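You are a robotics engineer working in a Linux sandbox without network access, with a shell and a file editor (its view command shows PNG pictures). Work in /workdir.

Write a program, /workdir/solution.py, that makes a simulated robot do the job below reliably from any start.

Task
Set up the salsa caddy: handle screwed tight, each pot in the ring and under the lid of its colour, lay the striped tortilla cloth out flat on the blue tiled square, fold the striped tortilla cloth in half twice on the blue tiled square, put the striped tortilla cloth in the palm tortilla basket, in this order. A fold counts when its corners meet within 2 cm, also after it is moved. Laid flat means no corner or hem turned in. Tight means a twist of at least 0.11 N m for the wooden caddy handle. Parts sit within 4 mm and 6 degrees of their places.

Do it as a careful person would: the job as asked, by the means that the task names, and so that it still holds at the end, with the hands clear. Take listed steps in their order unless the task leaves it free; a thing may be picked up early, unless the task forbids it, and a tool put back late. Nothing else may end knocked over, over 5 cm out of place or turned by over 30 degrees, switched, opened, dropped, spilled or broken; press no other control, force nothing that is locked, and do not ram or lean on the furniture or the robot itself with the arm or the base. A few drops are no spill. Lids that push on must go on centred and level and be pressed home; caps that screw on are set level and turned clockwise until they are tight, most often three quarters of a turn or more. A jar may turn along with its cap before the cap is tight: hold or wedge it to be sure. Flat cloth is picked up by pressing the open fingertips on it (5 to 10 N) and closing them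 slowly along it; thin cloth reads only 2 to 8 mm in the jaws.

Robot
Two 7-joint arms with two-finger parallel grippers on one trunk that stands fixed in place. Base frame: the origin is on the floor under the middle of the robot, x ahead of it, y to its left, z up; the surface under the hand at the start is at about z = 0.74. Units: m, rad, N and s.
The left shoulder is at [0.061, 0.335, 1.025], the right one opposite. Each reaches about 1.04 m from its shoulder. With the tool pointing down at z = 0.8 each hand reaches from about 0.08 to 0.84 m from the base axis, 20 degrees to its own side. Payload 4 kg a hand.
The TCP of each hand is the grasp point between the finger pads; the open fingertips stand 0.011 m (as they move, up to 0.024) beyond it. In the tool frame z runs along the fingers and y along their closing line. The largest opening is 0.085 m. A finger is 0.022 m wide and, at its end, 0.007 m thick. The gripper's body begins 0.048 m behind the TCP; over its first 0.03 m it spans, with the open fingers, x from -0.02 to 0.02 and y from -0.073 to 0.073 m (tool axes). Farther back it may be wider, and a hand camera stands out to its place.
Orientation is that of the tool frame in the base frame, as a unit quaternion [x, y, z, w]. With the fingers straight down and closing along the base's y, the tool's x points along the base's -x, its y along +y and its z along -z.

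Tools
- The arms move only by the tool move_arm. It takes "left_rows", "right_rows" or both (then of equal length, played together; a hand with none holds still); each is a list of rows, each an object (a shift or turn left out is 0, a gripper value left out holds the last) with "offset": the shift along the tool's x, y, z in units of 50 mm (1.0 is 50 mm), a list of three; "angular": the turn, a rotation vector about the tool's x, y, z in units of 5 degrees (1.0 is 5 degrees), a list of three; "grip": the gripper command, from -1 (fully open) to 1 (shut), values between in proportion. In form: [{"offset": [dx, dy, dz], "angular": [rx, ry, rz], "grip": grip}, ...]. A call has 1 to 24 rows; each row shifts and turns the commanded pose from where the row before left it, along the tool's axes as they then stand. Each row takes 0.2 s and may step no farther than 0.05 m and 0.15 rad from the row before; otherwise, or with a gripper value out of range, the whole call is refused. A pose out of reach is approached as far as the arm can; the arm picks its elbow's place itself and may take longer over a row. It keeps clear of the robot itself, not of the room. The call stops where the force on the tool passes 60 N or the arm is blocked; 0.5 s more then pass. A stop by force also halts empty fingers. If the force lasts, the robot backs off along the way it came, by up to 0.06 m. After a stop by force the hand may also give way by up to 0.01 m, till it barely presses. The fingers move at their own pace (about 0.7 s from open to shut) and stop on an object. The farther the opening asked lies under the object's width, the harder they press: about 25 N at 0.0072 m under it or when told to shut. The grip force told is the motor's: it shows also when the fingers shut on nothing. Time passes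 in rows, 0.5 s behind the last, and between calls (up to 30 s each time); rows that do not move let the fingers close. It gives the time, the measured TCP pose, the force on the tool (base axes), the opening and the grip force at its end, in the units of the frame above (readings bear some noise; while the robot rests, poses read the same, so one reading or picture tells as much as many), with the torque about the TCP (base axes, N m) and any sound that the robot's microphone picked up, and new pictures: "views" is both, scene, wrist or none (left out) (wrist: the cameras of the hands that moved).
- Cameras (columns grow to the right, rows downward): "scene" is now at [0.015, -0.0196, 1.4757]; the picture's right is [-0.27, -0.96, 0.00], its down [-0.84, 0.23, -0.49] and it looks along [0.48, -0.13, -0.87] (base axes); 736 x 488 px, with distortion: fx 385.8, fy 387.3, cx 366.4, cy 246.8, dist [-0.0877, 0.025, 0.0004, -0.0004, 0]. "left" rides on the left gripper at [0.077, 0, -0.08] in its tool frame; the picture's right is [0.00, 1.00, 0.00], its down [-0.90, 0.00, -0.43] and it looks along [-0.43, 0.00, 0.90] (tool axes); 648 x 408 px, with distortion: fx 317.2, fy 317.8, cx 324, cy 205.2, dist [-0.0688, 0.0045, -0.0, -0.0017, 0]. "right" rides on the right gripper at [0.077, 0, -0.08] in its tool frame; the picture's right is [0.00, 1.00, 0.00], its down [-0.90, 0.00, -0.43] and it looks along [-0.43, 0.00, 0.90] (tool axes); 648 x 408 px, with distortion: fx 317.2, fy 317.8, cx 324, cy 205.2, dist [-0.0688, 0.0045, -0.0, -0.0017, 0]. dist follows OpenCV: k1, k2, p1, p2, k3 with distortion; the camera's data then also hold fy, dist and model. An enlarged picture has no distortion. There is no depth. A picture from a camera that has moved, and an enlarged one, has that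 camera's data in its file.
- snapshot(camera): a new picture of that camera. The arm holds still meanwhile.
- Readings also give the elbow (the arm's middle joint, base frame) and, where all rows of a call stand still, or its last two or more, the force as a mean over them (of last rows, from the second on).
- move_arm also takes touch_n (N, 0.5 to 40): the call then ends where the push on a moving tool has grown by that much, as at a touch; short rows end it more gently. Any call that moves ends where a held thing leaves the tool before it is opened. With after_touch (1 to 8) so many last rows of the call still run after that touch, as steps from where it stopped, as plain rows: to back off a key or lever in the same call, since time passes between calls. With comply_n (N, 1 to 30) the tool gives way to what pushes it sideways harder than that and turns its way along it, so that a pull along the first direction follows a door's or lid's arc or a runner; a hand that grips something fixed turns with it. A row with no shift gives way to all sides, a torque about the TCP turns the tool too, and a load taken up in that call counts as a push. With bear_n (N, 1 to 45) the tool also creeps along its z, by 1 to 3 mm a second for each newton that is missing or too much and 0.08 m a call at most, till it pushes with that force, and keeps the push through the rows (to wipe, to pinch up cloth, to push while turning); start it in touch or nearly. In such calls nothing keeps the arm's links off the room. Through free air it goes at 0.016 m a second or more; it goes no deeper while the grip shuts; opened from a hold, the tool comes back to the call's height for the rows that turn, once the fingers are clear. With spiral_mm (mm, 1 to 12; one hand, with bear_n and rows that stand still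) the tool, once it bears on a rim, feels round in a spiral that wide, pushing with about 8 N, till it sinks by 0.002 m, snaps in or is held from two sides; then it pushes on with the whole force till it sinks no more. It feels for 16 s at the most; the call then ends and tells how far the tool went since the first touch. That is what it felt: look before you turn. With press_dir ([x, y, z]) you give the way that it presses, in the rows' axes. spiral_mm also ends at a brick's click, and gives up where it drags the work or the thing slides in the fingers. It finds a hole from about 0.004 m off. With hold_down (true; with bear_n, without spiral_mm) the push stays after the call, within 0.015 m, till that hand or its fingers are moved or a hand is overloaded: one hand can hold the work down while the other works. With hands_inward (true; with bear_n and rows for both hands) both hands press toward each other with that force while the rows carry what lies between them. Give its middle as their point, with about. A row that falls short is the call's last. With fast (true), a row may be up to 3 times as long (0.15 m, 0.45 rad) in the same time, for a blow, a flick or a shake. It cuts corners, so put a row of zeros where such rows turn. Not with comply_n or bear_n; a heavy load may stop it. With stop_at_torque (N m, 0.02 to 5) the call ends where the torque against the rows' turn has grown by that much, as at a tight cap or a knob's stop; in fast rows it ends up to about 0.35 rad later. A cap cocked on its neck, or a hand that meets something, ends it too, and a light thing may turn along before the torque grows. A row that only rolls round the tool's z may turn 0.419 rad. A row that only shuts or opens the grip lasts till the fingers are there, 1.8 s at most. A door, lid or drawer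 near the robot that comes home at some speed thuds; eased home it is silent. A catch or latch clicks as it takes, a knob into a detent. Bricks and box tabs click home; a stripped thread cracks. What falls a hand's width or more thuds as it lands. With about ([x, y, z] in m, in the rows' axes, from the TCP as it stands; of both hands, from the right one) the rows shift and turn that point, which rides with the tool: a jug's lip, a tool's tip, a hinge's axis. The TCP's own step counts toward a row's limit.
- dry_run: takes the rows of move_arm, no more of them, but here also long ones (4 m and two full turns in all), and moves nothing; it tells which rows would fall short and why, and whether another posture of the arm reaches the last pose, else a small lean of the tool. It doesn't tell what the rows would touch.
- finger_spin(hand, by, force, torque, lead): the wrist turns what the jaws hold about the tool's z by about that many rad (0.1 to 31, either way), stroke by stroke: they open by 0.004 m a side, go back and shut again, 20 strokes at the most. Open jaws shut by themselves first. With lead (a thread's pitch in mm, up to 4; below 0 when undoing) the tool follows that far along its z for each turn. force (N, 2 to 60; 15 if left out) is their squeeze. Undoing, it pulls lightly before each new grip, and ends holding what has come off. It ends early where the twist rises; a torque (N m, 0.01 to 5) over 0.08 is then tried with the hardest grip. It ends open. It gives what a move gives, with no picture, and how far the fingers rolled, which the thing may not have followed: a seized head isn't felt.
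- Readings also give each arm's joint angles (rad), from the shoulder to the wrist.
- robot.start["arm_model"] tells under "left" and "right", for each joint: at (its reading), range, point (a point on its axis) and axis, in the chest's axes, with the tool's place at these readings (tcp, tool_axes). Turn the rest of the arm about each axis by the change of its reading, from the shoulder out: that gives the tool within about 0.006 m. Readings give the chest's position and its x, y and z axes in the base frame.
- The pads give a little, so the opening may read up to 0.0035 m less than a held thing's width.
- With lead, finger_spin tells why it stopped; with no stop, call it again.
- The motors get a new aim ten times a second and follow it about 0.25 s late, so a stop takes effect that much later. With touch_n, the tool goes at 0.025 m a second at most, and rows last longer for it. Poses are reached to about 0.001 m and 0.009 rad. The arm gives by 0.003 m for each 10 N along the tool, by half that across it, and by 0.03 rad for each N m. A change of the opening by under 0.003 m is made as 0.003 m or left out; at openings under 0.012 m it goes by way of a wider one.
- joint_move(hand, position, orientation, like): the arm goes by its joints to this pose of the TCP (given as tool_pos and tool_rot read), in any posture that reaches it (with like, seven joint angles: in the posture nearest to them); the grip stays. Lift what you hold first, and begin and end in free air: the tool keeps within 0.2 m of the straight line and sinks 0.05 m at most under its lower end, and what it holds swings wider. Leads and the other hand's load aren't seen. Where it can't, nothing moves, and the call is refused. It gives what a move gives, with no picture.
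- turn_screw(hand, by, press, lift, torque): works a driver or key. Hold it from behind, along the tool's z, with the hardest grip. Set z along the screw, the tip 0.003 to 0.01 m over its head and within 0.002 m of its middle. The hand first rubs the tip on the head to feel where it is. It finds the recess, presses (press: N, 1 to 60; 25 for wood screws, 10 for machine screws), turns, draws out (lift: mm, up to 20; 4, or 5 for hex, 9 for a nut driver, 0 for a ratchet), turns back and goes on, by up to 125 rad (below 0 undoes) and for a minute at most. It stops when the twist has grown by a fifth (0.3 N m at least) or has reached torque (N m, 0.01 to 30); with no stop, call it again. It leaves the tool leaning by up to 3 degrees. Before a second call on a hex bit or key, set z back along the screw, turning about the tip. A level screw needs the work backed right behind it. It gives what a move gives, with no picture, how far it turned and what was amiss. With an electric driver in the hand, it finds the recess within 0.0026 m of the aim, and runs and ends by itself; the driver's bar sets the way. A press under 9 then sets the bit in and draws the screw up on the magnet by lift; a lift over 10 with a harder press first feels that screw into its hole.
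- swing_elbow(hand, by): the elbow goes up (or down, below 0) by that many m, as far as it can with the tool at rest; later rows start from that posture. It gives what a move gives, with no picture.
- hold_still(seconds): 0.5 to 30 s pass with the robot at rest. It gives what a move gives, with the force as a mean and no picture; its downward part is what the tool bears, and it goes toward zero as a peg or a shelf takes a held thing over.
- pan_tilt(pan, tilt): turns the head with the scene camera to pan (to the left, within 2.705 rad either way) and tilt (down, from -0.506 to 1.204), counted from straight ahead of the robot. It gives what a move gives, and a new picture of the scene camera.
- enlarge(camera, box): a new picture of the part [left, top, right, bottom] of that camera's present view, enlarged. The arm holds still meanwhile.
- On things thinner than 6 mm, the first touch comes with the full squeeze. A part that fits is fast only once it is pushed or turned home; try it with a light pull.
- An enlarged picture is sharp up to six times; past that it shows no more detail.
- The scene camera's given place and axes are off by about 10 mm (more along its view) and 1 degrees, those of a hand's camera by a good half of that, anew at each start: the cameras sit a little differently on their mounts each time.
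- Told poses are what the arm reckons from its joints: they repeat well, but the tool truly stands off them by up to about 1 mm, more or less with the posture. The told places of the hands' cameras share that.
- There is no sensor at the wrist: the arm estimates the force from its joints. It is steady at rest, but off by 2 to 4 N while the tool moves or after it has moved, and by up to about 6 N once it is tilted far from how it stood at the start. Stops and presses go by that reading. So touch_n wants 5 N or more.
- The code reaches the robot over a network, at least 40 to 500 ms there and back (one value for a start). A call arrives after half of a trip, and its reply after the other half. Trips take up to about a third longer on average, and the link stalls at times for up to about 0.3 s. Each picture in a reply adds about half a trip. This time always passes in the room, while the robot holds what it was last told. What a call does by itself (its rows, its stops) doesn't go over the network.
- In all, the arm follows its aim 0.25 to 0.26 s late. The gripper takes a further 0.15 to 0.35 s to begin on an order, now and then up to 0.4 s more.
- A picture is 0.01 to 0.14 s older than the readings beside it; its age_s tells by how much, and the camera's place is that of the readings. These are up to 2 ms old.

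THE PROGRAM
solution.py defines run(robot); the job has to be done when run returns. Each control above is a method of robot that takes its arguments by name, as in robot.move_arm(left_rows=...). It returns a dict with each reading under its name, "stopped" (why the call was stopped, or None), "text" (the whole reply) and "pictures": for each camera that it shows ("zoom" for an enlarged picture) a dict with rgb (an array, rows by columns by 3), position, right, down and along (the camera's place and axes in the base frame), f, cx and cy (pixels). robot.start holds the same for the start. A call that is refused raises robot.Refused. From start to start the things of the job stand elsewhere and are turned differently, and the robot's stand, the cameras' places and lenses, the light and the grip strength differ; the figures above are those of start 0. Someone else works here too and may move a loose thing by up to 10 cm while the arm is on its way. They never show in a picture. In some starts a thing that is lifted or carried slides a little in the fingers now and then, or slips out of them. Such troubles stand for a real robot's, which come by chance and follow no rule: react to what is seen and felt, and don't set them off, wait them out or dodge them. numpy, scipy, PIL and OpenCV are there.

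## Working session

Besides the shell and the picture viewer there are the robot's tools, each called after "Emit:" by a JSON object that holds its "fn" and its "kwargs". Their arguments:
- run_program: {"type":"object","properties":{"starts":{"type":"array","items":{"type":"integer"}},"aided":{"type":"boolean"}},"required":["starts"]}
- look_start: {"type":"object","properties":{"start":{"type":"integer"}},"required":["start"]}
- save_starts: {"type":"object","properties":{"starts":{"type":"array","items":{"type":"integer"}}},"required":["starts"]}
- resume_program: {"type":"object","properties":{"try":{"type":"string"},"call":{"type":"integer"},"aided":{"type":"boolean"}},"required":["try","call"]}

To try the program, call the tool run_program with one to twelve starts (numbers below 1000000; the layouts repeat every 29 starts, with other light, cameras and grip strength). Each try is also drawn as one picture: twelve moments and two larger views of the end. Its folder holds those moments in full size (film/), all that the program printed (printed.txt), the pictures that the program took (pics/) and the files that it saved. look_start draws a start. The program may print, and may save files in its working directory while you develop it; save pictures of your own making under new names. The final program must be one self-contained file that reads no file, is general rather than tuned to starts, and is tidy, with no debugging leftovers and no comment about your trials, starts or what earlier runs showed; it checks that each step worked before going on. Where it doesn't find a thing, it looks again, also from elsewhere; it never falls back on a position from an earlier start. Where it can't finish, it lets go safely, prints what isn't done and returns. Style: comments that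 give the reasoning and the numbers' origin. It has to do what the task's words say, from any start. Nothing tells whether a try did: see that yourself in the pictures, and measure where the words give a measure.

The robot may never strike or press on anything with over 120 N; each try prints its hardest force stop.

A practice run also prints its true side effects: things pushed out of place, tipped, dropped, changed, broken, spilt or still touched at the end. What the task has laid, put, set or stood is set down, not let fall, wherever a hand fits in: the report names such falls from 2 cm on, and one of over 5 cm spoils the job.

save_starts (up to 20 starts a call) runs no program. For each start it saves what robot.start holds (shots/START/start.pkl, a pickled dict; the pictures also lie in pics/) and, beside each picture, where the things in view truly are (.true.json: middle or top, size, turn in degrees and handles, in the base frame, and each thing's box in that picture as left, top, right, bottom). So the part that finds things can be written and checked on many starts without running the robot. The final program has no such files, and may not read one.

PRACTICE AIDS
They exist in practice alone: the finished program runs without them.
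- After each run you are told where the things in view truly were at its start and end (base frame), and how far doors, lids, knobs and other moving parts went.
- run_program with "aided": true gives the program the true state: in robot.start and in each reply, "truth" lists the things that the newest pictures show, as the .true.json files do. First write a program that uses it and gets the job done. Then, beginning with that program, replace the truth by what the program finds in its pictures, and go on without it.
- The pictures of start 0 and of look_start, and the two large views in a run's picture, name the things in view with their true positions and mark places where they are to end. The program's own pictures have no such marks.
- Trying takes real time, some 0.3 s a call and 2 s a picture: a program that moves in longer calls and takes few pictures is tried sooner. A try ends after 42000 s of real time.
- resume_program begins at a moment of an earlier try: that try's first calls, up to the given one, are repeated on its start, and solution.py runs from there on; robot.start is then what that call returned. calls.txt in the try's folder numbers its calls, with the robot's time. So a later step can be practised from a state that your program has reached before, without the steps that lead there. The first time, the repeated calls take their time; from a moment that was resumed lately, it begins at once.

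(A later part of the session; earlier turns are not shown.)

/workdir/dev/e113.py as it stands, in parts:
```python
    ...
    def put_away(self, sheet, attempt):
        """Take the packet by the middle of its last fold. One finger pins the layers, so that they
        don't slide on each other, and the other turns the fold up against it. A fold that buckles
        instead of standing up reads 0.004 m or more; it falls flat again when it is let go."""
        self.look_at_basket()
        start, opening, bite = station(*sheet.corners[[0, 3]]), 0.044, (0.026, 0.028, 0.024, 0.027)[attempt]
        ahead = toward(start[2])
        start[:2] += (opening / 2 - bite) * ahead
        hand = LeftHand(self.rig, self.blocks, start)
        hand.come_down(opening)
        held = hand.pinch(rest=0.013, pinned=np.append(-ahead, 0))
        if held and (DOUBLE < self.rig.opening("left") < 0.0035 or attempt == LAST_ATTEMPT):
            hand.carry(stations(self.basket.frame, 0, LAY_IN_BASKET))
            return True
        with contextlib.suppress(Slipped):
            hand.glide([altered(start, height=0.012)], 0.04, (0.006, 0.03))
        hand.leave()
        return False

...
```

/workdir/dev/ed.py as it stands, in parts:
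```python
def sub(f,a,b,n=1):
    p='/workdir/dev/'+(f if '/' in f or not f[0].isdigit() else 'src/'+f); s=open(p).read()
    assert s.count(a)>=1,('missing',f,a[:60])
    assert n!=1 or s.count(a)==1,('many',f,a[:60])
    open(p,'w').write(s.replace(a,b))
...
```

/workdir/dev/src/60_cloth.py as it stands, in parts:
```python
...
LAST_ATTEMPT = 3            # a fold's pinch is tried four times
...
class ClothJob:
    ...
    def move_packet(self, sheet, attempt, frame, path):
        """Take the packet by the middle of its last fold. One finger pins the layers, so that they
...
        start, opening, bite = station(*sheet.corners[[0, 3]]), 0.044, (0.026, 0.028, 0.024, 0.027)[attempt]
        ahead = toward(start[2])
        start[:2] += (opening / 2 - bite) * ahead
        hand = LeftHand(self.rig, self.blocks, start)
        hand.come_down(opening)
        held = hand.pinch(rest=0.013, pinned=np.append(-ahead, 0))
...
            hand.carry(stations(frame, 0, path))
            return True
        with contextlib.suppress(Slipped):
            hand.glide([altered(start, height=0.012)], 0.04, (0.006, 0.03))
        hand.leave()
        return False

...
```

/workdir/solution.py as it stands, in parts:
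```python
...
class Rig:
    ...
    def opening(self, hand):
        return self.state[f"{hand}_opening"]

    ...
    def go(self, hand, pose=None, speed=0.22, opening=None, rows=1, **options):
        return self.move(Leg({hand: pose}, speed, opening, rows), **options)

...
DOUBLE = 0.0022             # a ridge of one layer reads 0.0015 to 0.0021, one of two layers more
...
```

```bash
cd /workdir/dev; cat src/55_grip.py src/90_main.py; cat build.py dbg.py full.py pe.py again.py
```

```text
# ---------------------------------------------------------------- holding the cloth

PINCH = 0.04                # opening from which flat cloth buckles up surely, in a ridge 2 cm high
PRESS = 7.5                 # N on the cloth in a pinch; the task says 5 to 10
HELD = 0.0009               # shut jaws read 0, or 0.0015 and more with cloth in them
DOUBLE = 0.0022             # a ridge of one layer reads 0.0015 to 0.0021, one of two layers more
CROSSED = 1.7               # the line between the hands can't turn farther: the forearms would meet
# A hand as balls (x, y, z, radius) in its tool frame, measured in pictures: fingers and their
# links, the camera and its bracket, the box opposite to that, the body and the wrist.
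HAND_SHAPE = np.array([(0, 0.02, 0.008, 0.014), (0, -0.02, 0.008, 0.014), (0, 0.035, -0.025, 0.018),
                       (0, -0.035, -0.025, 0.018), (0, 0.045, -0.06, 0.025), (0, -0.045, -0.06, 0.025),
                       (0.08, 0, -0.088, 0.024), (0.06, 0, -0.125, 0.025), (-0.042, 0, -0.085, 0.026),
                       (0, 0, -0.1, 0.045), (0, 0, -0.16, 0.05), (0, 0, -0.23, 0.06), (0, 0, -0.31, 0.07)])


def hand_balls(hand, pose):
    """The hand's balls in the base frame, and one more for the forearm, on its way to the shoulder."""
    balls = np.column_stack([pose[0] + HAND_SHAPE[:, :3] @ pose[1].T, HAND_SHAPE[:, 3]])
    return np.vstack([balls, balls[-1] + [*0.11 * unit(SHOULDER[hand][:2] - balls[-1, :2]), 0, -0.02]])


def tips_at(hand, xy, height, yaw, lean=(0, 0, 0)):
    """The pose that has the fingertips at this place; on the table, level with each other if it can be."""
    arguments = hand, above(xy, height), pointing_down(yaw, lean), (0, 0, fingertips(PINCH / 2))
    pose = within_reach(*arguments, level_jaws=height < 0.03 and abs(arguments[2][2, 1]) < 0.01)
    reached = np.linalg.norm(wrist_of(pose) - SHOULDER[hand]) < WRIST_RANGE[1] + 0.003
    return pose if reached and pose[1][2, 2] < -np.cos(0.62) else within_reach(*arguments)


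def wrist_of(pose):
    return pose[0] - WRIST_BACK * pose[1][:, 2]


def room(hand, pose, blocks):
    """The hand's gap to the blocks, and to the other upper arm, which the wrist meets 0.18 m from
    its shoulder. A lean that lifts a fingertip off the table counts as no room."""
    gap = min(block.clearance(hand_balls(hand, pose)) for block in blocks)
    gap = min(gap, dist(wrist_of(pose), SHOULDER[OTHER[hand]]) - 0.19)
    return min(gap, 0.2 - abs(pose[1][2, 1])) if (pose[0] + fingertips(0) * pose[1][:, 2])[2] < TABLE + 0.0075 else gap


def press(rig, hands, force):
    """Bear on the table with the fingertips; the push takes a second or two to build up."""
    for _ in range(5):
        rig.move(Leg(dict.fromkeys(hands), rows=4), bear_n=force)
        if min(rig.force(hand)[2] for hand in hands) > force - 2:
            return


def level_with(rig, poses):
    """The poses, at the height at which the hands now bear on the table."""
    return {hand: (np.append(pos[:2], rig.pos(hand)[2]), rot) for hand, (pos, rot) in poses.items()}


def pinch(rig, poses, rest=0.012, pinned=np.zeros(3)):
    """Press on the cloth and close slowly along it. The press is eased for the `rest` of the way,
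    or the cloth would climb up outside the fingers and keep a kink; and the jaws pause at 0.005 m,
    since they give their full squeeze only to what they meet within 0.006 m. `pinned` points to a
    finger that is to stay in place. Returns whether every hand has got some."""
    hands = list(poses)
    press(rig, hands, PRESS)
    poses = level_with(rig, poses)
    for _ in range(3):
        with contextlib.suppress(Slipped):      # a heap that gives way between the fingers is reported so too
            width = max(rig.opening(hand) for hand in hands)
            goals = {hand: (pos + pinned * (width - rest) / 2, rot) for hand, (pos, rot) in poses.items()}
            gather = Leg(goals, opening=(width, rest), rows=max(1, (width - rest) / 0.0041))    # the jaws' least step is 0.003
            if rest:
                rig.move(gather, bear_n=PRESS)
                creep = pinned * (rest - 0.003) / 2
                rig.move(*(Leg({hand: rig.shifted(hand, shift) for hand in hands}, opening=opening, rows=rows)
                           for shift, opening, rows in
                           ((0.0025 * UP, None, 1), (0.0035 * UP + creep, 0.005, 3), (0.005 * UP + creep, 0, 4))))
            else:
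                rig.move(gather, Leg(goals, rows=2), bear_n=PRESS)
            break
    note("pinch", [rig.opening(hand) for hand in hands], [rig.state[hand + "_finger_force"] for hand in hands])
    return min(rig.opening(hand) for hand in hands) > HELD


def check_hold(rig, hands):
    if min(rig.opening(hand) for hand in hands) < HELD:
        raise Slipped("the cloth slipped out of the fingers")


def station(left, right, height=0.004):
    """Where two hands stand together: x and y of their middle, the direction that has the left hand
    on its left, their distance, the height of their fingertips, and how far they lean ahead."""
    return np.array([*(left + right) / 2, wrap(heading(left - right) - np.pi / 2), dist(left, right), height, 0])


def altered(place, span=None, height=None):
    return np.array([*place[:3], place[3] if span is None else span, place[4] if height is None else height, place[5]])


def stations(frame, span, path):
    """The stations of a path that is given as (x in the frame, height) or (x, height, lean)."""
    return [np.array([*frame.world((x, 0)), frame.yaw, span, height, sum(lean)]) for x, height, *lean in path]


class Carrier:
    """The `hands` that take the cloth from station to station; `stand` gives their poses at one."""

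    def glide(self, route, speed=0.13, opening=None, **options):
        legs = []
        for place in route:
            steps = np.linspace(self.place, place, 2 + int(abs(place[2] - self.place[2]) / 0.24))[1:]
            legs += [Leg(self.stand(step)[1], speed if self.place[4] > 0.055 else speed / 2, opening) for step in steps]
            self.place = place
        return self.rig.move(*legs, **options)

    def come_down(self, opening=PINCH):
        """The hands turn while they are well apart, and above the caddy's handle (0.142 m)."""
        note("pair", self.place, getattr(self, "flips", ()), self.margin)
        if self.margin < 0:
            raise Trouble("there is no room for the hands at the cloth")
        self.glide([altered(self.place, max(self.place[3], 0.26), 0.19), altered(self.place, height=0.16),
                    altered(self.place, height=0.026),
                    altered(self.place, height=0.004 + fingertips(opening) - fingertips(PINCH))], 0.2, opening)

    def lift(self, height, then):
        self.glide([altered(self.place, height=height), then])
        self.rig.move(Leg(dict.fromkeys(self.hands), rows=3))        # lets the cloth stop swinging
        note("lifted", [self.rig.opening(hand) for hand in self.hands])
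        check_hold(self.rig, self.hands)

    def pinch(self, **how):
        return pinch(self.rig, self.stand(self.place)[1], **how)

    def slide(self, place, force, **jaws):
        """Move with the fingertips pressed on: they grip the cloth better than the table does."""
        press(self.rig, self.hands, force)
        self.place = place
        self.rig.move(Leg(level_with(self.rig, self.stand(place)[1]), 0.04, **jaws), bear_n=force)

    def smooth_out(self, place, opening=PINCH):
        """Opening the jaws on the table draws the pinched ridge out flat."""
        with contextlib.suppress(Slipped):      # the ridge is meant to leave them
            self.slide(place, 8, opening=(0.004, opening), rows=8)
        self.leave()

    def carry(self, route):
        """Let the pinched cloth hang, lay it down along the route and let go of it."""
        peek(self.rig)
        self.lift(route[0][4], route[0])
        peek(self.rig)
        self.glide(route[1:], 0.1)
        check_hold(self.rig, self.hands)
        self.rig.move(Leg(dict.fromkeys(self.hands), opening=0.022, rows=4))
        self.leave()

    def leave(self):
        """The jaws open on the way up, so that no crease stays wedged between them."""
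        for place, opening in ((altered(self.place, height=0.025), None), (altered(self.place, height=0.16), PINCH),
                               (altered(self.place, max(self.place[3], 0.26), 0.2), None)):
            try:
                self.glide([place], 0.2, opening)
            except Slipped:     # open fingers that come off the cloth can be reported so too
                self.glide([place], 0.2, opening)


class LeftHand(Carrier):
    """The left hand alone, in the middle of each station."""

    hands = ("left",)

    def __init__(self, rig, blocks, place):
        self.rig, self.blocks, self.place = rig, blocks, place
        self.margin = self.stand(place)[0]

    def stand(self, place):
        pose = tips_at("left", place[:2], place[4], place[2] + np.pi / 2,
                       place[5] * np.append(toward(place[2] + np.pi / 2), 0))
        return room("left", pose, self.blocks), {"left": pose}


class Pair(Carrier):
    """Both hands moving as one, their jaws closing across the line between them. Each has its
    camera on the outside or (flipped) on the inside, as suits the stations on its `route` best."""

    hands = HANDS

    def __init__(self, rig, blocks, route):
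        self.rig, self.blocks, self.place = rig, blocks, route[0]
        options = []
        for self.flips in itertools.product((0, np.pi), repeat=2):
            gaps, poses = zip(*map(self.stand, route))
            turns = np.unwrap([[wrist_turn(hand, pos, yaw_and_lean(rot)[0]) for hand, (pos, rot) in both.items()]
                               for both in poses], axis=0)
            options.append((min(*gaps, 0.05 * (3.15 - np.abs(turns).max())) - 1e-4 * sum(self.flips), self.flips))
        self.margin, self.flips = max(options)

    def stand(self, place):
        """The least gap and the hands' poses at a station. The hands lean about their closing
        lines, no more than keeps them 0.015 m off each other and off what stands about."""
        frame, leans = Frame(place[:2], place[2]), np.arange(-0.45, 0.46, 0.05)
        yaws = place[2] + np.add(self.flips, (-np.pi / 2, np.pi / 2))
        poses = [[tips_at(hand, frame.world((0, SIDE[hand] * place[3] / 2)), place[4], yaw,
                          lean * pointing_down(yaw)[:, 1] + place[5] * np.append(frame.axes[1], 0))
                  for lean in leans] for hand, yaw in zip(HANDS, yaws)]
        left, right = (np.array([hand_balls(hand, pose) for pose in side]) for hand, side in zip(HANDS, poses))
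        left, right = left[:, None, :, None], right[None, :, None, :]
        between = (np.linalg.norm(left[..., :3] - right[..., :3], axis=-1) - left[..., 3] - right[..., 3]).min(axis=(2, 3))
        free = np.minimum.outer(*([room(hand, pose, self.blocks) for pose in side] for hand, side in zip(HANDS, poses)))
        gaps, slant = np.minimum(np.minimum(between, free), 0.015), np.add.outer(leans ** 2, leans ** 2)
        best = np.unravel_index(np.argmax(gaps - 0.04 * slant), gaps.shape)
        return gaps[best] - 0.01 * slant[best], {hand: side[number] for hand, side, number in zip(HANDS, poses, best)}


# ---------------------------------------------------------------- the job

def find_workplace(rig):
    """Find the tiled square with the head, then use its stars to calibrate all three cameras."""
    for hand in HANDS:
        rig.home(hand)
    for aim in ((0.5, 0.0), (0.5, 0.25), (0.5, -0.25), (0.8, 0.0)):
        square = find_square(rig.turn_head(np.array(aim)))
        if square:
            break
    else:
        raise Trouble("the blue tiled square was not seen")
    rig.turn_head(square.world((0, 0.05)))
    views = [rig.zoom(square.centre, 0.25)]
    for hand in HANDS:
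        views += [rig.look_from(hand, square.world((x, y * SIDE[hand])), height, np.pi + turn * SIDE[hand])
                  for x, y, height, turn in ((0, 0.03, 0.4, 1.57), (0, 0.15, 0.36, 0), (0.04, 0, 0.3, 0),
                                             (0, -0.15, 0.36, 0), (0, 0, 0.4, -1.57))]
        rig.home(hand)
    square, rig.mounts = calibrate(views, square)
    return square


def persist(step, *arguments, tries=5):
    """Run a step, which looks anew each time, until it works."""
    for left in range(tries - 1, -1, -1):
        try:
            return step(*arguments)
        except Trouble as trouble:
            print(f"{step.__name__}: {trouble}")
            if not left:
                raise


def run(robot):
    rig = Rig(robot)
    undone = ["handle", *(f"{colour} {kind}" for kind in ("pot", "lid") for colour in COLOURS), "cloth"]
    try:
        square = persist(find_workplace, rig)
        caddy = Caddy(rig, square)
        persist(caddy.mount_handle)
        undone.remove("handle")
        for colour, kind in itertools.product(persist(caddy.order), ("pot", "lid")):
            persist(caddy.place, kind, colour)
            undone.remove(f"{colour} {kind}")
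        rig.home(caddy.hand)
        persist(ClothJob(rig, square, caddy.layout.stud).do)
        undone.remove("cloth")
    except Trouble:
        print("Not done:", ", ".join(undone))
    for hand in HANDS:
        with contextlib.suppress(Trouble):
            rig.go(hand, opening=OPEN)
            rig.home(hand)
import glob,sys
def source(extra=()):
    return ''.join(open(f).read() for f in sorted(glob.glob('/workdir/dev/src/*.py'))).rstrip('\n')+'\n'+''.join('\n'+open(f).read() for f in extra)
if __name__=='__main__':
    open('/workdir/dev/sol.py','w').write(source())
    open('/workdir/solution.py','w').write(source(sys.argv[1:]))
    compile(open('/workdir/solution.py').read(),'solution.py','exec')
# ---- debug wrapper (development only)
import time as _time, pickle as _pickle, builtins as _b, traceback as _tb
np.set_printoptions(precision=4,suppress=True,linewidth=200)
TRUTH={}; REAL=5000
def log(*a):
    with open('out.txt','a') as f: _b.print(*a,file=f)
_call=Rig.call
_n=[0]; _t0=_time.time()
def _note(r,name,args):
    for x in r.get('truth') or []: TRUTH[x['name']]=x
    with open('log.pkl','ab') as f:
        _pickle.dump((_n[0],name,{k:v for k,v in r.items() if k!='pictures'}),f)
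def _dcall(self,control,**k):
    if _time.time()-_t0>REAL: raise TimeoutError()
    try: r=_call(self,control,**k)
    except Trouble as e:
        log('   REFUSED',control,e); raise
    _n[0]+=1
    _note(r,control,k)
    if 'left_tool_pos' in r and control not in('snapshot','enlarge'):
        hs=[h for h in HANDS if h+'_rows' in k or k.get('hand')==h]
        extra=[l for l in r['text'].split('\n') if not l.startswith(('left_','right_','chest','head','clock','truth','stopped','left joints allow','right joints allow'))]
        opts={a:b for a,b in k.items() if not a.endswith('_rows') and a not in('position','orientation','like')}
        log(f"  #{_n[0]} {control} t={r['clock']} real={_time.time()-_t0:.0f}",opts or '',*[f"{h[0]}[{len(k.get(h+'_rows',()))}] p={r[h+'_tool_pos']} F={r[h+'_ft_force']} Mz={r[h+'_moment'][2]} o={r[h+'_opening']} g={r[h+'_finger_force']} q7={r[h+'_joint angles'][6]} e={r[h+'_elbow']}" for h in hs],r['stopped'] or '',extra or '')
    else: log(f"  #{_n[0]} {control}",k.get('camera',''))
    return r
Rig.call=_dcall
_init=Rig.__init__
def _dinit(self,robot):
    _init(self,robot); _note(robot.start,'start',{})
Rig.__init__=_dinit
def keep(name,obj): _pickle.dump(obj,open(name+'.pkl','wb'))
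NAME={'red pot':'red salsa pot','green pot':'green salsa pot','white pot':'white cream pot','red lid':'red pot lid','green lid':'green pot lid','white lid':'white pot lid','brown handle':'wooden caddy handle'}
HALF={'pot':.021,'lid':.015,'handle':.062}
def perr(p):
    t=TRUTH.get(NAME.get(str(p)))
    s=f"{p} s{p.support:.2f} t{np.degrees(p.tilt):.0f}"
    return s+(f"/{t['tilt']} e{((p.at(HALF[p.kind])-t['centre'])*1e3).round(1)}" if t else f" {p.foot}")
def note(tag,*a):
    log('NOTE',tag,*[perr(x) if isinstance(x,Part) and tag!='seat' else (round(float(x),4) if isinstance(x,(float,np.floating)) else x) for x in a])
def print(*a): log('PRINT',*a)
_lay=Layout.__init__
def _dlay(self,*a):
    _lay(self,*a); t=TRUTH.get('stone caddy base')
    log('NOTE layout stud',((self.stud-t['centre'])[:2]*1e3).round(1) if t else self.stud,' | '.join(perr(t) if t.kind!='ring' else '%.2f'%t.support for t in self.tops.values()),'H %.2f'%self.handle.support,'loose',*['%s%s%.2f'%(p.colour[0],p.kind[0],p.support) for p in self.loose.values()])
Layout.__init__=_dlay
ROUNDS=13; _k=[0]; PEEK=False
def own(): return np.array(TRUTH['striped tortilla cloth']['own_corners'])
def keep_look(view):
    _k[0]+=1; keep('look%02d'%_k[0],('' if view.camera=='scene' else '*',view.picture,TRUTH.get('striped tortilla cloth')))
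def note_sheet(job,s):
    t=TRUTH.get('striped tortilla cloth')
    log('NOTE look',_k[0],'open %.2f str %.2f sides %s blunt %s'%(s.open,s.straight,(s.sides*1e3).round(),(s.blunt*1e3).round()) if s else None,*((t['lies_open'],(np.c_[job.square.local(own()),own()[:,2]-TABLE]*1000).round().astype(int).tolist()) if t else ()))
def peek(rig):
    if PEEK:
        rig.snap('left'); log('PEEK',((own()-TRUTH['blue tiled square'].get('top',TRUTH['blue tiled square'].get('centre')))*1000).round().astype(int).tolist())
def hanging(pair): pass
_run=run; _fw=find_workplace
def find_workplace(rig):
    sq=_fw(rig); keep('cal',(sq.centre,sq.yaw,rig.mounts,TRUTH)); return sq
_cj=ClothJob.__init__
def _dcj(self,*a):
    log('NOTE act CADDY@%d'%self_clock(a[0]))
    for n in ['stone caddy base',*NAME.values()]:
        if n in TRUTH: log('CEND',n,TRUTH[n]['centre'],TRUTH[n]['tilt'],TRUTH[n]['foot_top_z'])
    _cj(self,*a)
def self_clock(rig): return rig.state['clock']
ClothJob.__init__=_dcj
class Enough(Exception): pass
_lk=ClothJob.look; LIMIT=90
def _dlk(self):
    if _k[0]>=LIMIT: raise Enough()
    return _lk(self)
ClothJob.look=_dlk; ROUNDS=30
def run(robot):
    try: _run(robot); log('NOTE DONE')
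    except Exception: log(_tb.format_exc())
    if TRUTH: o=own(); log('NOTE act END %.0f'%(1e3*np.linalg.norm(o[:,None]-o,axis=2).max()))
PEEK=True; REAL=5400
_do=ClothJob.do
def _ddo(self):
    while True:
        _do(self); o=own(); log('NOTE act GOOD%.0f@%d'%(1e3*np.linalg.norm(o[:,None]-o,axis=2).max(),self.rig.state['clock']))
ClothJob.do=_ddo
```

```bash
cd /workdir/dev; python3 - <<'E'
from ed import *
f='src/60_cloth.py'
sub(f,'''don't slide on each other, and the other turns the fold up against it. A fold that buckles
        instead of standing up reads 0.004 m or more; it falls flat again when it is let go."""''','''don't slide on each other, and the other turns the fold up against it. That reads 0.003 m, or
        up to 0.005 in a weak squeeze; an arch reads 0.007, and falls flat again when it is let go."""''')
sub(f,'''if held and (DOUBLE < self.rig.opening("left") < 0.0035 or attempt == LAST_ATTEMPT):''','''if held and (DOUBLE < self.rig.opening("left") < (0.005 if attempt else 0.0035) or attempt == LAST_ATTEMPT):''')
E
timeout 60 python3 build.py dbg.py full.py pe.py again.py; tail -20 /workdir/solution.py; df -h /workdir | tail -1
```

```text
def self_clock(rig): return rig.state['clock']
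ClothJob.__init__=_dcj
class Enough(Exception): pass
_lk=ClothJob.look; LIMIT=90
def _dlk(self):
    if _k[0]>=LIMIT: raise Enough()
    return _lk(self)
ClothJob.look=_dlk; ROUNDS=30
def run(robot):
    try: _run(robot); log('NOTE DONE')
    except Exception: log(_tb.format_exc())
    if TRUTH: o=own(); log('NOTE act END %.0f'%(1e3*np.linalg.norm(o[:,None]-o,axis=2).max()))

PEEK=True; REAL=5400

_do=ClothJob.do
def _ddo(self):
    while True:
        _do(self); o=own(); log('NOTE act GOOD%.0f@%d'%(1e3*np.linalg.norm(o[:,None]-o,axis=2).max(),self.rig.state['clock']))
ClothJob.do=_ddo
/dev/vda        252G  9.1G   73G  12% /
```

Emit:
{"fn": "run_program", "kwargs": {"starts": [215,216,218,220,221,222,223,224,225,226,232,233], "aided": true}}

```text
start 215: the program ran to its end; ended at 2484 s after 1017 calls; force stops 0; side effects: tortilla cloth is still touched; picture: runs/120_start215/film.png
truly, at the start (base frame, m): stone caddy base middle [0.548, -0.47, 0.756], turned 72.0 degrees; red salsa pot middle [0.334, -0.142, 0.761], turned 92.0 degrees; red pot lid middle [0.285, -0.389, 0.763], turned -90.0 degrees; green salsa pot middle [0.365, -0.389, 0.769], turned -90.0 degrees; green pot lid middle [0.257, -0.489, 0.763], turned -46.0 degrees; white cream pot middle [0.365, -0.467, 0.769], turned -90.0 degrees; white pot lid middle [0.28, -0.262, 0.76], turned -2.0 degrees; wooden caddy handle middle [0.355, -0.545, 0.81], turned -90.0 degrees; striped tortilla cloth middle [0.595, 0.273, 0.756], its own corners [[0.703, 0.233, 0.747], [0.659, 0.313, 0.748], [0.555, 0.239, 0.744], [0.645, 0.254, 0.761]], 19% lying open; blue tiled square top [0.415, -0.07, 0.74], turned 90.0 degrees; tortilla basket top [0.325, 0.258, 0.745], turned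 -89.0 degrees; purple prep board middle [0.325, -0.425, 0.744], turned -90.0 degrees; caddy leaflet middle [0.797, -0.071, 0.873], turned -105.0 degrees; palm tortilla basket middle [0.325, 0.258, 0.76], turned -89.0 degrees
truly, at the end (base frame, m): stone caddy base middle [0.548, -0.469, 0.756], turned 72.0 degrees; red salsa pot middle [0.487, -0.45, 0.779], turned 70.0 degrees; red pot lid middle [0.485, -0.45, 0.809], turned -63.0 degrees; green salsa pot middle [0.562, -0.531, 0.779], turned -104.0 degrees; green pot lid middle [0.56, -0.53, 0.809], turned -27.0 degrees; white cream pot middle [0.595, -0.426, 0.779], turned -76.0 degrees; white pot lid middle [0.596, -0.424, 0.809], turned -28.0 degrees; wooden caddy handle middle [0.548, -0.469, 0.82], turned -67.0 degrees; striped tortilla cloth middle [0.297, -0.022, 0.751], its own corners [[0.291, 0.14, 0.741], [0.297, 0.119, 0.752], [0.184, -0.138, 0.74], [0.187, -0.136, 0.74]], 43% lying open; blue tiled square top [0.415, -0.07, 0.74], turned 90.0 degrees; tortilla basket top [0.325, 0.258, 0.745], turned -89.0 degrees; palm tortilla basket middle [0.325, 0.258, 0.76], turned -89.0 degrees; purple prep board middle [0.325, -0.425, 0.744], turned -90.0 degrees; caddy leaflet middle [0.797, -0.071, 0.873], turned -105.0 degrees

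start 216: the program ran to its end; ended at 2560 s after 1128 calls; force stops 0; side effects: none; picture: runs/120_start216/film.png
truly, at the start (base frame, m): stone caddy base middle [0.552, -0.335, 0.756], turned 93.0 degrees; red salsa pot middle [0.315, -0.146, 0.761], turned -94.0 degrees; red pot lid middle [0.278, -0.393, 0.763], turned -89.0 degrees; green salsa pot middle [0.358, -0.392, 0.769], turned -89.0 degrees; green pot lid middle [0.263, -0.589, 0.761], turned 177.0 degrees; white cream pot middle [0.265, -0.473, 0.769], turned -112.0 degrees; white pot lid middle [0.278, -0.315, 0.763], turned -89.0 degrees; wooden caddy handle middle [0.35, -0.548, 0.81], turned -89.0 degrees; striped tortilla cloth middle [0.598, 0.305, 0.76], its own corners [[0.708, 0.247, 0.769], [0.66, 0.329, 0.746], [0.545, 0.282, 0.741], [0.641, 0.29, 0.76]], 18% lying open; blue tiled square top [0.415, -0.07, 0.74], turned 90.0 degrees; tortilla basket top [0.328, 0.265, 0.745], turned -93.0 degrees; palm tortilla basket middle [0.328, 0.265, 0.76], turned -93.0 degrees; purple prep board middle [0.319, -0.429, 0.744], turned -89.0 degrees
truly, at the end (base frame, m): stone caddy base middle [0.534, -0.376, 0.756], turned 92.0 degrees; red salsa pot middle [0.471, -0.378, 0.779], turned -166.0 degrees; red pot lid middle [0.471, -0.378, 0.809], turned -109.0 degrees; green salsa pot middle [0.569, -0.429, 0.779], turned -90.0 degrees; green pot lid middle [0.567, -0.43, 0.809], turned -143.0 degrees; white cream pot middle [0.564, -0.319, 0.779], turned -78.0 degrees; white pot lid middle [0.564, -0.319, 0.809], turned -93.0 degrees; wooden caddy handle middle [0.534, -0.376, 0.82], turned -47.0 degrees; striped tortilla cloth middle [0.403, -0.054,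 0.742], its own corners [[0.559, -0.187, 0.741], [0.512, 0.066, 0.75], [0.253, 0.088, 0.743], [0.268, -0.204, 0.741]], 95% lying open; blue tiled square top [0.415, -0.07, 0.74], turned 90.0 degrees; tortilla basket top [0.328, 0.265, 0.745], turned -93.0 degrees; palm tortilla basket middle [0.328, 0.265, 0.76], turned -93.0 degrees; purple prep board middle [0.319, -0.429, 0.744], turned -89.0 degrees

start 218: the program ran to its end; ended at 2399 s after 1022 calls; force stops 0; side effects: tortilla cloth is still touched; picture: runs/120_start218/film.png
truly, at the start (base frame, m): stone caddy base middle [0.682, -0.219, 0.756], turned 92.0 degrees; red salsa pot middle [0.512, -0.182, 0.769], turned 33.0 degrees; red pot lid middle [0.4, -0.283, 0.763], turned -90.0 degrees; green salsa pot middle [0.424, -0.478, 0.766], turned -69.0 degrees; green pot lid middle [0.429, -0.378, 0.763], turned 33.0 degrees; white cream pot middle [0.518, -0.352, 0.769], turned -88.0 degrees; white pot lid middle [0.424, -0.155, 0.761], turned 86.0 degrees; wooden caddy handle middle [0.511, -0.43, 0.81], turned -88.0 degrees; striped tortilla cloth middle [0.758, 0.376, 0.755], its own corners [[0.886, 0.348, 0.75], [0.825, 0.409, 0.746], [0.709, 0.391, 0.744], [0.762, 0.279, 0.745]], 25% lying open; blue tiled square top [0.565, 0.03, 0.74], turned 90.0 degrees; tortilla basket top [0.481, 0.357, 0.745], turned -85.0 degrees; palm tortilla basket middle [0.481, 0.357, 0.76], turned -85.0 degrees; purple prep board middle [0.477, -0.311, 0.744], turned -88.0 degrees
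truly, at the end (base frame, m): stone caddy base middle [0.682, -0.263, 0.756], turned 92.0 degrees; red salsa pot middle [0.618, -0.265, 0.779], turned 50.0 degrees; red pot lid middle [0.617, -0.265, 0.809], turned -63.0 degrees; green salsa pot middle [0.716, -0.317, 0.779], turned -43.0 degrees; green pot lid middle [0.717, -0.317, 0.809], turned 40.0 degrees; white cream pot middle [0.712, -0.207, 0.779], turned -75.0 degrees; white pot lid middle [0.713, -0.206, 0.809], turned 71.0 degrees; wooden caddy handle middle [0.682, -0.263, 0.82], turned -65.0 degrees; striped tortilla cloth middle [0.5, 0.06, 0.745], its own corners [[0.441, -0.107, 0.741], [0.445, 0.179, 0.741], [0.453, 0.191, 0.755], [0.618, 0.039, 0.741]], 44% lying open; blue tiled square top [0.565, 0.03, 0.74], turned 90.0 degrees; tortilla basket top [0.481, 0.357, 0.745], turned -85.0 degrees; palm tortilla basket middle [0.481, 0.357, 0.76], turned -85.0 degrees; purple prep board middle [0.477, -0.311, 0.744], turned -88.0 degrees

start 220: the program ran to its end; ended at 2418 s after 1071 calls; force stops 0; side effects: tortilla cloth is still touched; picture: runs/120_start220/film.png
truly, at the start (base frame, m): stone caddy base middle [0.546, -0.375, 0.756], turned 176.0 degrees; red salsa pot middle [0.387, -0.33, 0.769], turned 163.0 degrees; red pot lid middle [0.286, -0.434, 0.763], turned -91.0 degrees; green salsa pot middle [0.366, -0.435, 0.769], turned -91.0 degrees; green pot lid middle [0.279, -0.573, 0.763], turned -56.0 degrees; white cream pot middle [0.365, -0.513, 0.769], turned -91.0 degrees; white pot lid middle [0.283, -0.349, 0.763], turned -58.0 degrees; wooden caddy handle middle [0.354, -0.591, 0.81], turned -91.0 degrees; striped tortilla cloth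 middle [0.617, 0.272, 0.758], its own corners [[0.746, 0.277, 0.743], [0.655, 0.309, 0.741], [0.538, 0.227, 0.741], [0.678, 0.244, 0.774]], 20% lying open; blue tiled square top [0.415, -0.12, 0.74], turned 90.0 degrees; tortilla basket top [0.332, 0.186, 0.745], turned -96.0 degrees; palm tortilla basket middle [0.332, 0.186, 0.76], turned -96.0 degrees; purple prep board middle [0.326, -0.471, 0.744], turned -91.0 degrees; caddy leaflet middle [0.813, -0.195, 0.873], turned -81.0 degrees
truly, at the end (base frame, m): stone caddy base middle [0.546, -0.419, 0.756], turned 177.0 degrees; red salsa pot middle [0.541, -0.483, 0.779], turned 143.0 degrees; red pot lid middle [0.542, -0.482, 0.809], turned -85.0 degrees; green salsa pot middle [0.603, -0.39, 0.779], turned -79.0 degrees; green pot lid middle [0.605, -0.39, 0.809], turned -16.0 degrees; white cream pot middle [0.492, -0.384, 0.779], turned -39.0 degrees; white pot lid middle [0.491, -0.384, 0.809], turned -33.0 degrees; wooden caddy handle middle [0.546, -0.419, 0.82], turned -48.0 degrees; striped tortilla cloth middle [0.374, -0.108, 0.978], its own corners [[0.378, 0.026, 0.852], [0.396, -0.02, 1.053], [0.386, -0.253, 1.062], [0.395, -0.228, 0.84]], 13% lying open; blue tiled square top [0.415, -0.12, 0.74], turned 90.0 degrees; tortilla basket top [0.332, 0.186, 0.745], turned -96.0 degrees; palm tortilla basket middle [0.332, 0.186, 0.76], turned -96.0 degrees; purple prep board middle [0.326, -0.471, 0.744], turned -91.0 degrees

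start 221: the program ran to its end; ended at 2495 s after 1057 calls; force stops 0; side effects: tortilla cloth is still touched; picture: runs/120_start221/film.png
truly, at the start (base frame, m): stone caddy base middle [0.658, -0.358, 0.756], turned 92.0 degrees; red salsa pot middle [0.455, -0.256, 0.765], turned -4.0 degrees; red pot lid middle [0.373, -0.584, 0.761], turned -153.0 degrees; green salsa pot middle [0.499, -0.383, 0.769], turned 37.0 degrees; green pot lid middle [0.346, -0.379, 0.763], turned 87.0 degrees; white cream pot middle [0.395, -0.47, 0.769], turned -126.0 degrees; white pot lid middle [0.37, -0.291, 0.763], turned 167.0 degrees; wooden caddy handle middle [0.455, -0.545, 0.81], turned -90.0 degrees; striped tortilla cloth middle [0.707, 0.329, 0.756], its own corners [[0.773, 0.248, 0.741], [0.765, 0.332, 0.744], [0.699, 0.348, 0.766], [0.747, 0.293, 0.77]], 21% lying open; blue tiled square top [0.515, -0.07, 0.74], turned 90.0 degrees; tortilla basket top [0.446, 0.239, 0.745], turned -95.0 degrees; purple prep board middle [0.425, -0.425, 0.744], turned -90.0 degrees; palm tortilla basket middle [0.446, 0.239, 0.76], turned -95.0 degrees
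truly, at the end (base frame, m): stone caddy base middle [0.649, -0.379, 0.756], turned 92.0 degrees; red salsa pot middle [0.585, -0.381, 0.779], turned -66.0 degrees; red pot lid middle [0.585, -0.382, 0.809], turned -148.0 degrees; green salsa pot middle [0.682, -0.433, 0.779], turned 26.0 degrees; green pot lid middle [0.684, -0.434, 0.809], turned 90.0 degrees; white cream pot middle [0.679, -0.322, 0.779], turned -104.0 degrees; white pot lid middle [0.678, -0.322, 0.809], turned -156.0 degrees; wooden caddy handle middle [0.649, -0.379, 0.82], turned -58.0 degrees; striped tortilla cloth middle [0.557, -0.04, 1.005], its own corners [[0.541, -0.218, 1.065], [0.541, 0.072, 1.059], [0.556, 0.061, 1.084], [0.587, -0.068, 0.862]], 19% lying open; blue tiled square top [0.515, -0.07, 0.74], turned 90.0 degrees; tortilla basket top [0.446, 0.239, 0.745], turned -95.0 degrees; palm tortilla basket middle [0.446, 0.239, 0.76], turned -95.0 degrees; caddy leaflet middle [0.897, -0.24, 0.873], turned -91.0 degrees; purple prep board middle [0.425, -0.425, 0.744], turned -90.0 degrees

start 222: the program ran to its end; ended at 2302 s after 970 calls; force stops 0; side effects: tortilla cloth is still touched; picture: runs/120_start222/film.png
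truly, at the start (base frame, m): stone caddy base middle [0.555, -0.258, 0.756], turned -85.0 degrees; red salsa pot middle [0.415, -0.03, 0.761], turned -25.0 degrees; red pot lid middle [0.285, -0.289, 0.763], turned -90.0 degrees; green salsa pot middle [0.386, -0.287, 0.769], turned 79.0 degrees; green pot lid middle [0.275, -0.47, 0.763], turned 68.0 degrees; white cream pot middle [0.264, -0.384, 0.769], turned -11.0 degrees; white pot lid middle [0.284, -0.043, 0.755], turned -174.0 degrees; wooden caddy handle middle [0.355, -0.445, 0.81], turned -90.0 degrees; striped tortilla cloth middle [0.593, 0.344, 0.756], its own corners [[0.712, 0.296, 0.764], [0.667, 0.384, 0.741], [0.553, 0.332, 0.741], [0.622, 0.312, 0.751]], 25% lying open; blue tiled square top [0.415, 0.03, 0.74], turned 90.0 degrees; tortilla basket top [0.341, 0.337, 0.745], turned -97.0 degrees; purple prep board middle [0.325, -0.325, 0.744], turned -90.0 degrees; palm tortilla basket middle [0.341, 0.337, 0.76], turned -97.0 degrees
truly, at the end (base frame, m): stone caddy base middle [0.546, -0.278, 0.756], turned -85.0 degrees; red salsa pot middle [0.609, -0.274, 0.779], turned -61.0 degrees; red pot lid middle [0.61, -0.273, 0.809], turned -96.0 degrees; green salsa pot middle [0.509, -0.226, 0.779], turned 71.0 degrees; green pot lid middle [0.509, -0.225, 0.809], turned 112.0 degrees; white cream pot middle [0.519, -0.336, 0.779], turned 2.0 degrees; white pot lid middle [0.519, -0.335, 0.809], turned 134.0 degrees; wooden caddy handle middle [0.546, -0.278, 0.82], turned -55.0 degrees; striped tortilla cloth middle [0.392, 0.031, 0.744], its own corners [[0.507, 0.15, 0.741], [0.257, 0.17, 0.741], [0.26, -0.088, 0.741], [0.505, -0.105, 0.74]], 84% lying open; blue tiled square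 top [0.415, 0.03, 0.74], turned 90.0 degrees; tortilla basket top [0.341, 0.337, 0.745], turned -97.0 degrees; palm tortilla basket middle [0.341, 0.337, 0.76], turned -97.0 degrees; purple prep board middle [0.325, -0.325, 0.744], turned -90.0 degrees; caddy leaflet middle [0.812, 0.047, 0.873], turned -97.0 degrees

start 223: the program ran to its end; ended at 2503 s after 1070 calls; force stops 0; side effects: none; picture: runs/120_start223/film.png
truly, at the start (base frame, m): stone caddy base middle [0.602, -0.357, 0.756], turned -93.0 degrees; red salsa pot middle [0.437, -0.218, 0.769], turned -93.0 degrees; red pot lid middle [0.33, -0.235, 0.763], turned -104.0 degrees; green salsa pot middle [0.433, -0.295, 0.769], turned -93.0 degrees; green pot lid middle [0.349, -0.369, 0.763], turned -93.0 degrees; white cream pot middle [0.429, -0.373, 0.769], turned -93.0 degrees; white pot lid middle [0.322, -0.023, 0.755], turned -166.0 degrees; wooden caddy handle middle [0.415, -0.451, 0.81], turned -93.0 degrees; striped tortilla cloth middle [0.687, 0.399, 0.759], its own corners [[0.81, 0.364, 0.741], [0.761, 0.415, 0.741], [0.649, 0.41, 0.749], [0.708, 0.394, 0.767]], 22% lying open; blue tiled square top [0.465, 0.03, 0.74], turned 90.0 degrees; tortilla basket top [0.391, 0.362, 0.745], turned -99.0 degrees; palm tortilla basket middle [0.391, 0.362, 0.76], turned -99.0 degrees; purple prep board middle [0.391, -0.329, 0.744], turned -93.0 degrees
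truly, at the end (base frame, m): stone caddy base middle [0.602, -0.357, 0.756], turned -94.0 degrees; red salsa pot middle [0.665, -0.36, 0.779], turned -112.0 degrees; red pot lid middle [0.665, -0.359, 0.809], turned -127.0 degrees; green salsa pot middle [0.574, -0.299, 0.779], turned -96.0 degrees; green pot lid middle [0.575, -0.299, 0.809], turned -95.0 degrees; white cream pot middle [0.567, -0.41, 0.779], turned -96.0 degrees; white pot lid middle [0.567, -0.411, 0.809], turned 135.0 degrees; wooden caddy handle middle [0.602, -0.357, 0.82], turned -75.0 degrees; striped tortilla cloth middle [0.466, 0.037, 0.742], its own corners [[0.609, 0.186, 0.741], [0.612, -0.111, 0.742], [0.32, -0.112, 0.745], [0.33, 0.168, 0.75]], 97% lying open; blue tiled square top [0.465, 0.03, 0.74], turned 90.0 degrees; tortilla basket top [0.391, 0.362, 0.745], turned -99.0 degrees; palm tortilla basket middle [0.391, 0.362, 0.76], turned -99.0 degrees; caddy leaflet middle [0.835, -0.136, 0.873], turned -91.0 degrees; purple prep board middle [0.391, -0.329, 0.744], turned -93.0 degrees

start 224: the program ran to its end; ended at 2486 s after 1139 calls; force stops 0; side effects: tortilla cloth is still touched; picture: runs/120_start224/film.png
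truly, at the start (base frame, m): stone caddy base middle [0.564, -0.454, 0.756], turned 2.0 degrees; red salsa pot middle [0.319, -0.177, 0.761], turned -162.0 degrees; red pot lid middle [0.285, -0.439, 0.763], turned -90.0 degrees; green salsa pot middle [0.365, -0.439, 0.769], turned -90.0 degrees; green pot lid middle [0.256, -0.567, 0.763], turned 28.0 degrees; white cream pot middle [0.365, -0.517, 0.769], turned -90.0 degrees; white pot lid middle [0.285, -0.361, 0.763], turned -90.0 degrees; wooden caddy handle middle [0.355, -0.595, 0.81], turned -90.0 degrees; striped tortilla cloth middle [0.653, 0.305, 0.756], its own corners [[0.745, 0.246, 0.745], [0.708, 0.324, 0.741], [0.647, 0.306, 0.772], [0.704, 0.282, 0.762]], 20% lying open; blue tiled square top [0.415, -0.12, 0.74], turned 90.0 degrees; tortilla basket top [0.334, 0.196, 0.745], turned -90.0 degrees; purple prep board middle [0.325, -0.475, 0.744], turned -90.0 degrees; palm tortilla basket middle [0.334, 0.196, 0.76], turned -90.0 degrees
truly, at the end (base frame, m): stone caddy base middle [0.564, -0.454, 0.756], turned 2.0 degrees; red salsa pot middle [0.562, -0.39, 0.779], turned 156.0 degrees; red pot lid middle [0.562, -0.39, 0.809], turned -69.0 degrees; green salsa pot middle [0.509, -0.487, 0.779], turned -110.0 degrees; green pot lid middle [0.511, -0.488, 0.809], turned 57.0 degrees; white cream pot middle [0.621, -0.484, 0.779], turned -80.0 degrees; white pot lid middle [0.621, -0.485, 0.809], turned -96.0 degrees; wooden caddy handle middle [0.564, -0.454, 0.82], turned -55.0 degrees; striped tortilla cloth middle [0.414, -0.127, 0.742], its own corners [[0.564, -0.271, 0.744], [0.277, -0.264, 0.753], [0.269, 0.021, 0.741], [0.559, 0.02, 0.743]], 98% lying open; blue tiled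 square top [0.415, -0.12, 0.74], turned 90.0 degrees; tortilla basket top [0.334, 0.196, 0.745], turned -90.0 degrees; palm tortilla basket middle [0.334, 0.196, 0.76], turned -90.0 degrees; purple prep board middle [0.325, -0.475, 0.744], turned -90.0 degrees; caddy leaflet middle [0.806, -0.192, 0.873], turned -86.0 degrees

start 225: the program ran to its end; ended at 2665 s after 1221 calls; force stops 0; side effects: tortilla cloth is still touched; picture: runs/120_start225/film.png
truly, at the start (base frame, m): stone caddy base middle [0.592, -0.344, 0.756], turned -104.0 degrees; red salsa pot middle [0.456, -0.114, 0.761], turned -30.0 degrees; red pot lid middle [0.335, -0.339, 0.763], turned -90.0 degrees; green salsa pot middle [0.415, -0.339, 0.769], turned -90.0 degrees; green pot lid middle [0.335, -0.417, 0.763], turned -90.0 degrees; white cream pot middle [0.33, -0.503, 0.769], turned -53.0 degrees; white pot lid middle [0.335, -0.261, 0.763], turned -90.0 degrees; wooden caddy handle middle [0.405, -0.495, 0.81], turned -90.0 degrees; striped tortilla cloth middle [0.669, 0.304, 0.757], its own corners [[0.79, 0.253, 0.768], [0.72, 0.335, 0.744], [0.61, 0.274, 0.742], [0.715, 0.296, 0.76]], 20% lying open; blue tiled square top [0.465, -0.02, 0.74], turned 90.0 degrees; tortilla basket top [0.394, 0.291, 0.745], turned -94.0 degrees; purple prep board middle [0.375, -0.375, 0.744], turned -90.0 degrees; palm tortilla basket middle [0.394, 0.291, 0.76], turned -94.0 degrees
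truly, at the end (base frame, m): stone caddy base middle [0.592, -0.344, 0.756], turned -104.0 degrees; red salsa pot middle [0.654, -0.359, 0.779], turned -62.0 degrees; red pot lid middle [0.654, -0.358, 0.809], turned -92.0 degrees; green salsa pot middle [0.574, -0.282, 0.779], turned -102.0 degrees; green pot lid middle [0.575, -0.281, 0.809], turned -70.0 degrees; white cream pot middle [0.548, -0.389, 0.779], turned -28.0 degrees; white pot lid middle [0.548, -0.389, 0.809], turned -112.0 degrees; wooden caddy handle middle [0.592, -0.344, 0.82], turned -62.0 degrees; striped tortilla cloth middle [0.448, -0.026, 0.744], its own corners [[0.33, -0.167, 0.741], [0.328, 0.095, 0.741], [0.555, 0.129, 0.747], [0.552, -0.158, 0.757]], 78% lying open; blue tiled square top [0.465, -0.02, 0.74], turned 90.0 degrees; tortilla basket top [0.394, 0.291, 0.745], turned -94.0 degrees; palm tortilla basket middle [0.394, 0.291, 0.76], turned -94.0 degrees; purple prep board middle [0.375, -0.375, 0.744], turned -90.0 degrees; caddy leaflet middle [0.839, 0.028, 0.873], turned -104.0 degrees

start 226: the program ran to its end; ended at 2294 s after 981 calls; force stops 0; side effects: tortilla cloth is still touched; picture: runs/120_start226/film.png
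truly, at the start (base frame, m): stone caddy base middle [0.585, -0.27, 0.756], turned -90.0 degrees; red salsa pot middle [0.39, -0.034, 0.761], turned -132.0 degrees; red pot lid middle [0.335, -0.264, 0.763], turned -87.0 degrees; green salsa pot middle [0.44, -0.248, 0.769], turned -94.0 degrees; green pot lid middle [0.313, -0.463, 0.76], turned 16.0 degrees; white cream pot middle [0.397, -0.348, 0.769], turned 179.0 degrees; white pot lid middle [0.322, -0.161, 0.763], turned -110.0 degrees; wooden caddy handle middle [0.414, -0.415, 0.81], turned -87.0 degrees; striped tortilla cloth middle [0.644, 0.389, 0.757], its own corners [[0.764, 0.424, 0.741], [0.701, 0.443, 0.744], [0.588, 0.327, 0.741], [0.72, 0.376, 0.78]], 24% lying open; blue tiled square top [0.465, 0.03, 0.74], turned 90.0 degrees; tortilla basket top [0.385, 0.358, 0.745], turned -86.0 degrees; palm tortilla basket middle [0.385, 0.358, 0.76], turned -86.0 degrees; purple prep board middle [0.377, -0.297, 0.744], turned -87.0 degrees; caddy leaflet middle [0.836, 0.08, 0.873], turned -88.0 degrees
truly, at the end (base frame, m): stone caddy base middle [0.585, -0.27, 0.756], turned -90.0 degrees; red salsa pot middle [0.649, -0.27, 0.779], turned -168.0 degrees; red pot lid middle [0.648, -0.271, 0.809], turned -94.0 degrees; green salsa pot middle [0.553, -0.214, 0.779], turned -113.0 degrees; green pot lid middle [0.554, -0.214, 0.809], turned 53.0 degrees; white cream pot middle [0.553, -0.326, 0.779], turned -177.0 degrees; white pot lid middle [0.555, -0.325, 0.809], turned -142.0 degrees; wooden caddy handle middle [0.585, -0.27, 0.82], turned -64.0 degrees; striped tortilla cloth middle [0.465, 0.003, 0.743], its own corners [[0.318, 0.014, 0.742], [0.32, 0.009, 0.741], [0.56, 0.118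, 0.745], [0.553, 0.119, 0.745]], 45% lying open; blue tiled square top [0.465, 0.03, 0.74], turned 90.0 degrees; tortilla basket top [0.387, 0.359, 0.745], turned -86.0 degrees; purple prep board middle [0.377, -0.297, 0.744], turned -87.0 degrees; palm tortilla basket middle [0.387, 0.359, 0.76], turned -86.0 degrees; caddy leaflet middle [0.836, 0.08, 0.873], turned -88.0 degrees

start 232: the program ran to its end; ended at 2821 s after 1138 calls; force stops 0; side effects: tortilla cloth is still touched; picture: runs/120_start232/film.png
truly, at the start (base frame, m): stone caddy base middle [0.563, -0.408, 0.756], turned 4.0 degrees; red salsa pot middle [0.414, -0.244, 0.761], turned 5.0 degrees; red pot lid middle [0.285, -0.439, 0.763], turned -90.0 degrees; green salsa pot middle [0.365, -0.439, 0.769], turned -90.0 degrees; green pot lid middle [0.275, -0.551, 0.763], turned -85.0 degrees; white cream pot middle [0.365, -0.517, 0.769], turned -90.0 degrees; white pot lid middle [0.285, -0.361, 0.763], turned -90.0 degrees; wooden caddy handle middle [0.355, -0.595, 0.81], turned -90.0 degrees; striped tortilla cloth middle [0.601, 0.256, 0.756], its own corners [[0.724, 0.293, 0.741], [0.649, 0.309, 0.747], [0.539, 0.191, 0.741], [0.668, 0.25, 0.782]], 25% lying open; blue tiled square top [0.415, -0.12, 0.74], turned 90.0 degrees; tortilla basket top [0.35, 0.185, 0.745], turned -90.0 degrees; palm tortilla basket middle [0.35, 0.185, 0.76], turned -90.0 degrees; purple prep board middle [0.325, -0.475, 0.744], turned -90.0 degrees; caddy leaflet middle [0.804, -0.155, 0.873], turned -94.0 degrees
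truly, at the end (base frame, m): stone caddy base middle [0.554, -0.429, 0.756], turned 4.0 degrees; red salsa pot middle [0.55, -0.365, 0.779], turned -12.0 degrees; red pot lid middle [0.55, -0.365, 0.809], turned -64.0 degrees; green salsa pot middle [0.501, -0.464, 0.779], turned -92.0 degrees; green pot lid middle [0.503, -0.464, 0.809], turned -59.0 degrees; white cream pot middle [0.611, -0.457, 0.779], turned -67.0 degrees; white pot lid middle [0.611, -0.456, 0.809], turned -93.0 degrees; wooden caddy handle middle [0.554, -0.429, 0.82], turned -52.0 degrees; striped tortilla cloth middle [0.31, -0.119, 0.769], its own corners [[0.183, 0.027, 0.717], [0.411, 0.029, 0.804], [0.419, -0.266, 0.81], [0.185, -0.248, 0.74]], 78% lying open; blue tiled square top [0.415, -0.12, 0.74], turned 90.0 degrees; tortilla basket top [0.35, 0.185, 0.745], turned -90.0 degrees; palm tortilla basket middle [0.35, 0.185, 0.76], turned -90.0 degrees; purple prep board middle [0.325, -0.475, 0.744], turned -90.0 degrees; caddy leaflet middle [0.804, -0.155, 0.873], turned -94.0 degrees

start 233: the program ran to its end; ended at 2507 s after 1146 calls; force stops 0; side effects: tortilla cloth is still touched; picture: runs/120_start233/film.png
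truly, at the start (base frame, m): stone caddy base middle [0.604, -0.282, 0.756], turned -3.0 degrees; red salsa pot middle [0.434, -0.078, 0.761], turned 110.0 degrees; red pot lid middle [0.337, -0.29, 0.763], turned -90.0 degrees; green salsa pot middle [0.417, -0.29, 0.769], turned -90.0 degrees; green pot lid middle [0.336, -0.416, 0.763], turned -102.0 degrees; white cream pot middle [0.418, -0.368, 0.769], turned -90.0 degrees; white pot lid middle [0.335, -0.157, 0.759], turned 162.0 degrees; wooden caddy handle middle [0.408, -0.446, 0.81], turned -90.0 degrees; striped tortilla cloth middle [0.663, 0.351, 0.757], its own corners [[0.782, 0.315, 0.76], [0.719, 0.388, 0.741], [0.617, 0.327, 0.741], [0.693, 0.313, 0.763]], 20% lying open; blue tiled square top [0.465, 0.03, 0.74], turned 90.0 degrees; tortilla basket top [0.4, 0.335, 0.745], turned -90.0 degrees; palm tortilla basket middle [0.4, 0.335, 0.76], turned -90.0 degrees; purple prep board middle [0.378, -0.326, 0.744], turned -90.0 degrees
truly, at the end (base frame, m): stone caddy base middle [0.604, -0.282, 0.756], turned -3.0 degrees; red salsa pot middle [0.607, -0.218, 0.779], turned 88.0 degrees; red pot lid middle [0.607, -0.218, 0.809], turned -85.0 degrees; green salsa pot middle [0.546, -0.311, 0.779], turned -126.0 degrees; green pot lid middle [0.548, -0.31, 0.809], turned -110.0 degrees; white cream pot middle [0.658, -0.317, 0.779], turned -83.0 degrees; white pot lid middle [0.656, -0.317, 0.809], turned -69.0 degrees; wooden caddy handle middle [0.604, -0.282, 0.82], turned -62.0 degrees; striped tortilla cloth middle [0.468, -0.002, 0.743], its own corners [[0.3, 0.005, 0.741], [0.576, 0.103, 0.748], [0.593, 0.109, 0.75], [0.312, 0.02, 0.744]], 49% lying open; blue tiled square top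 [0.465, 0.03, 0.74], turned 90.0 degrees; tortilla basket top [0.4, 0.335, 0.745], turned -90.0 degrees; purple prep board middle [0.378, -0.326, 0.744], turned -90.0 degrees; caddy leaflet middle [0.835, 0.077, 0.873], turned -107.0 degrees; palm tortilla basket middle [0.4, 0.335, 0.76], turned -90.0 degrees
```

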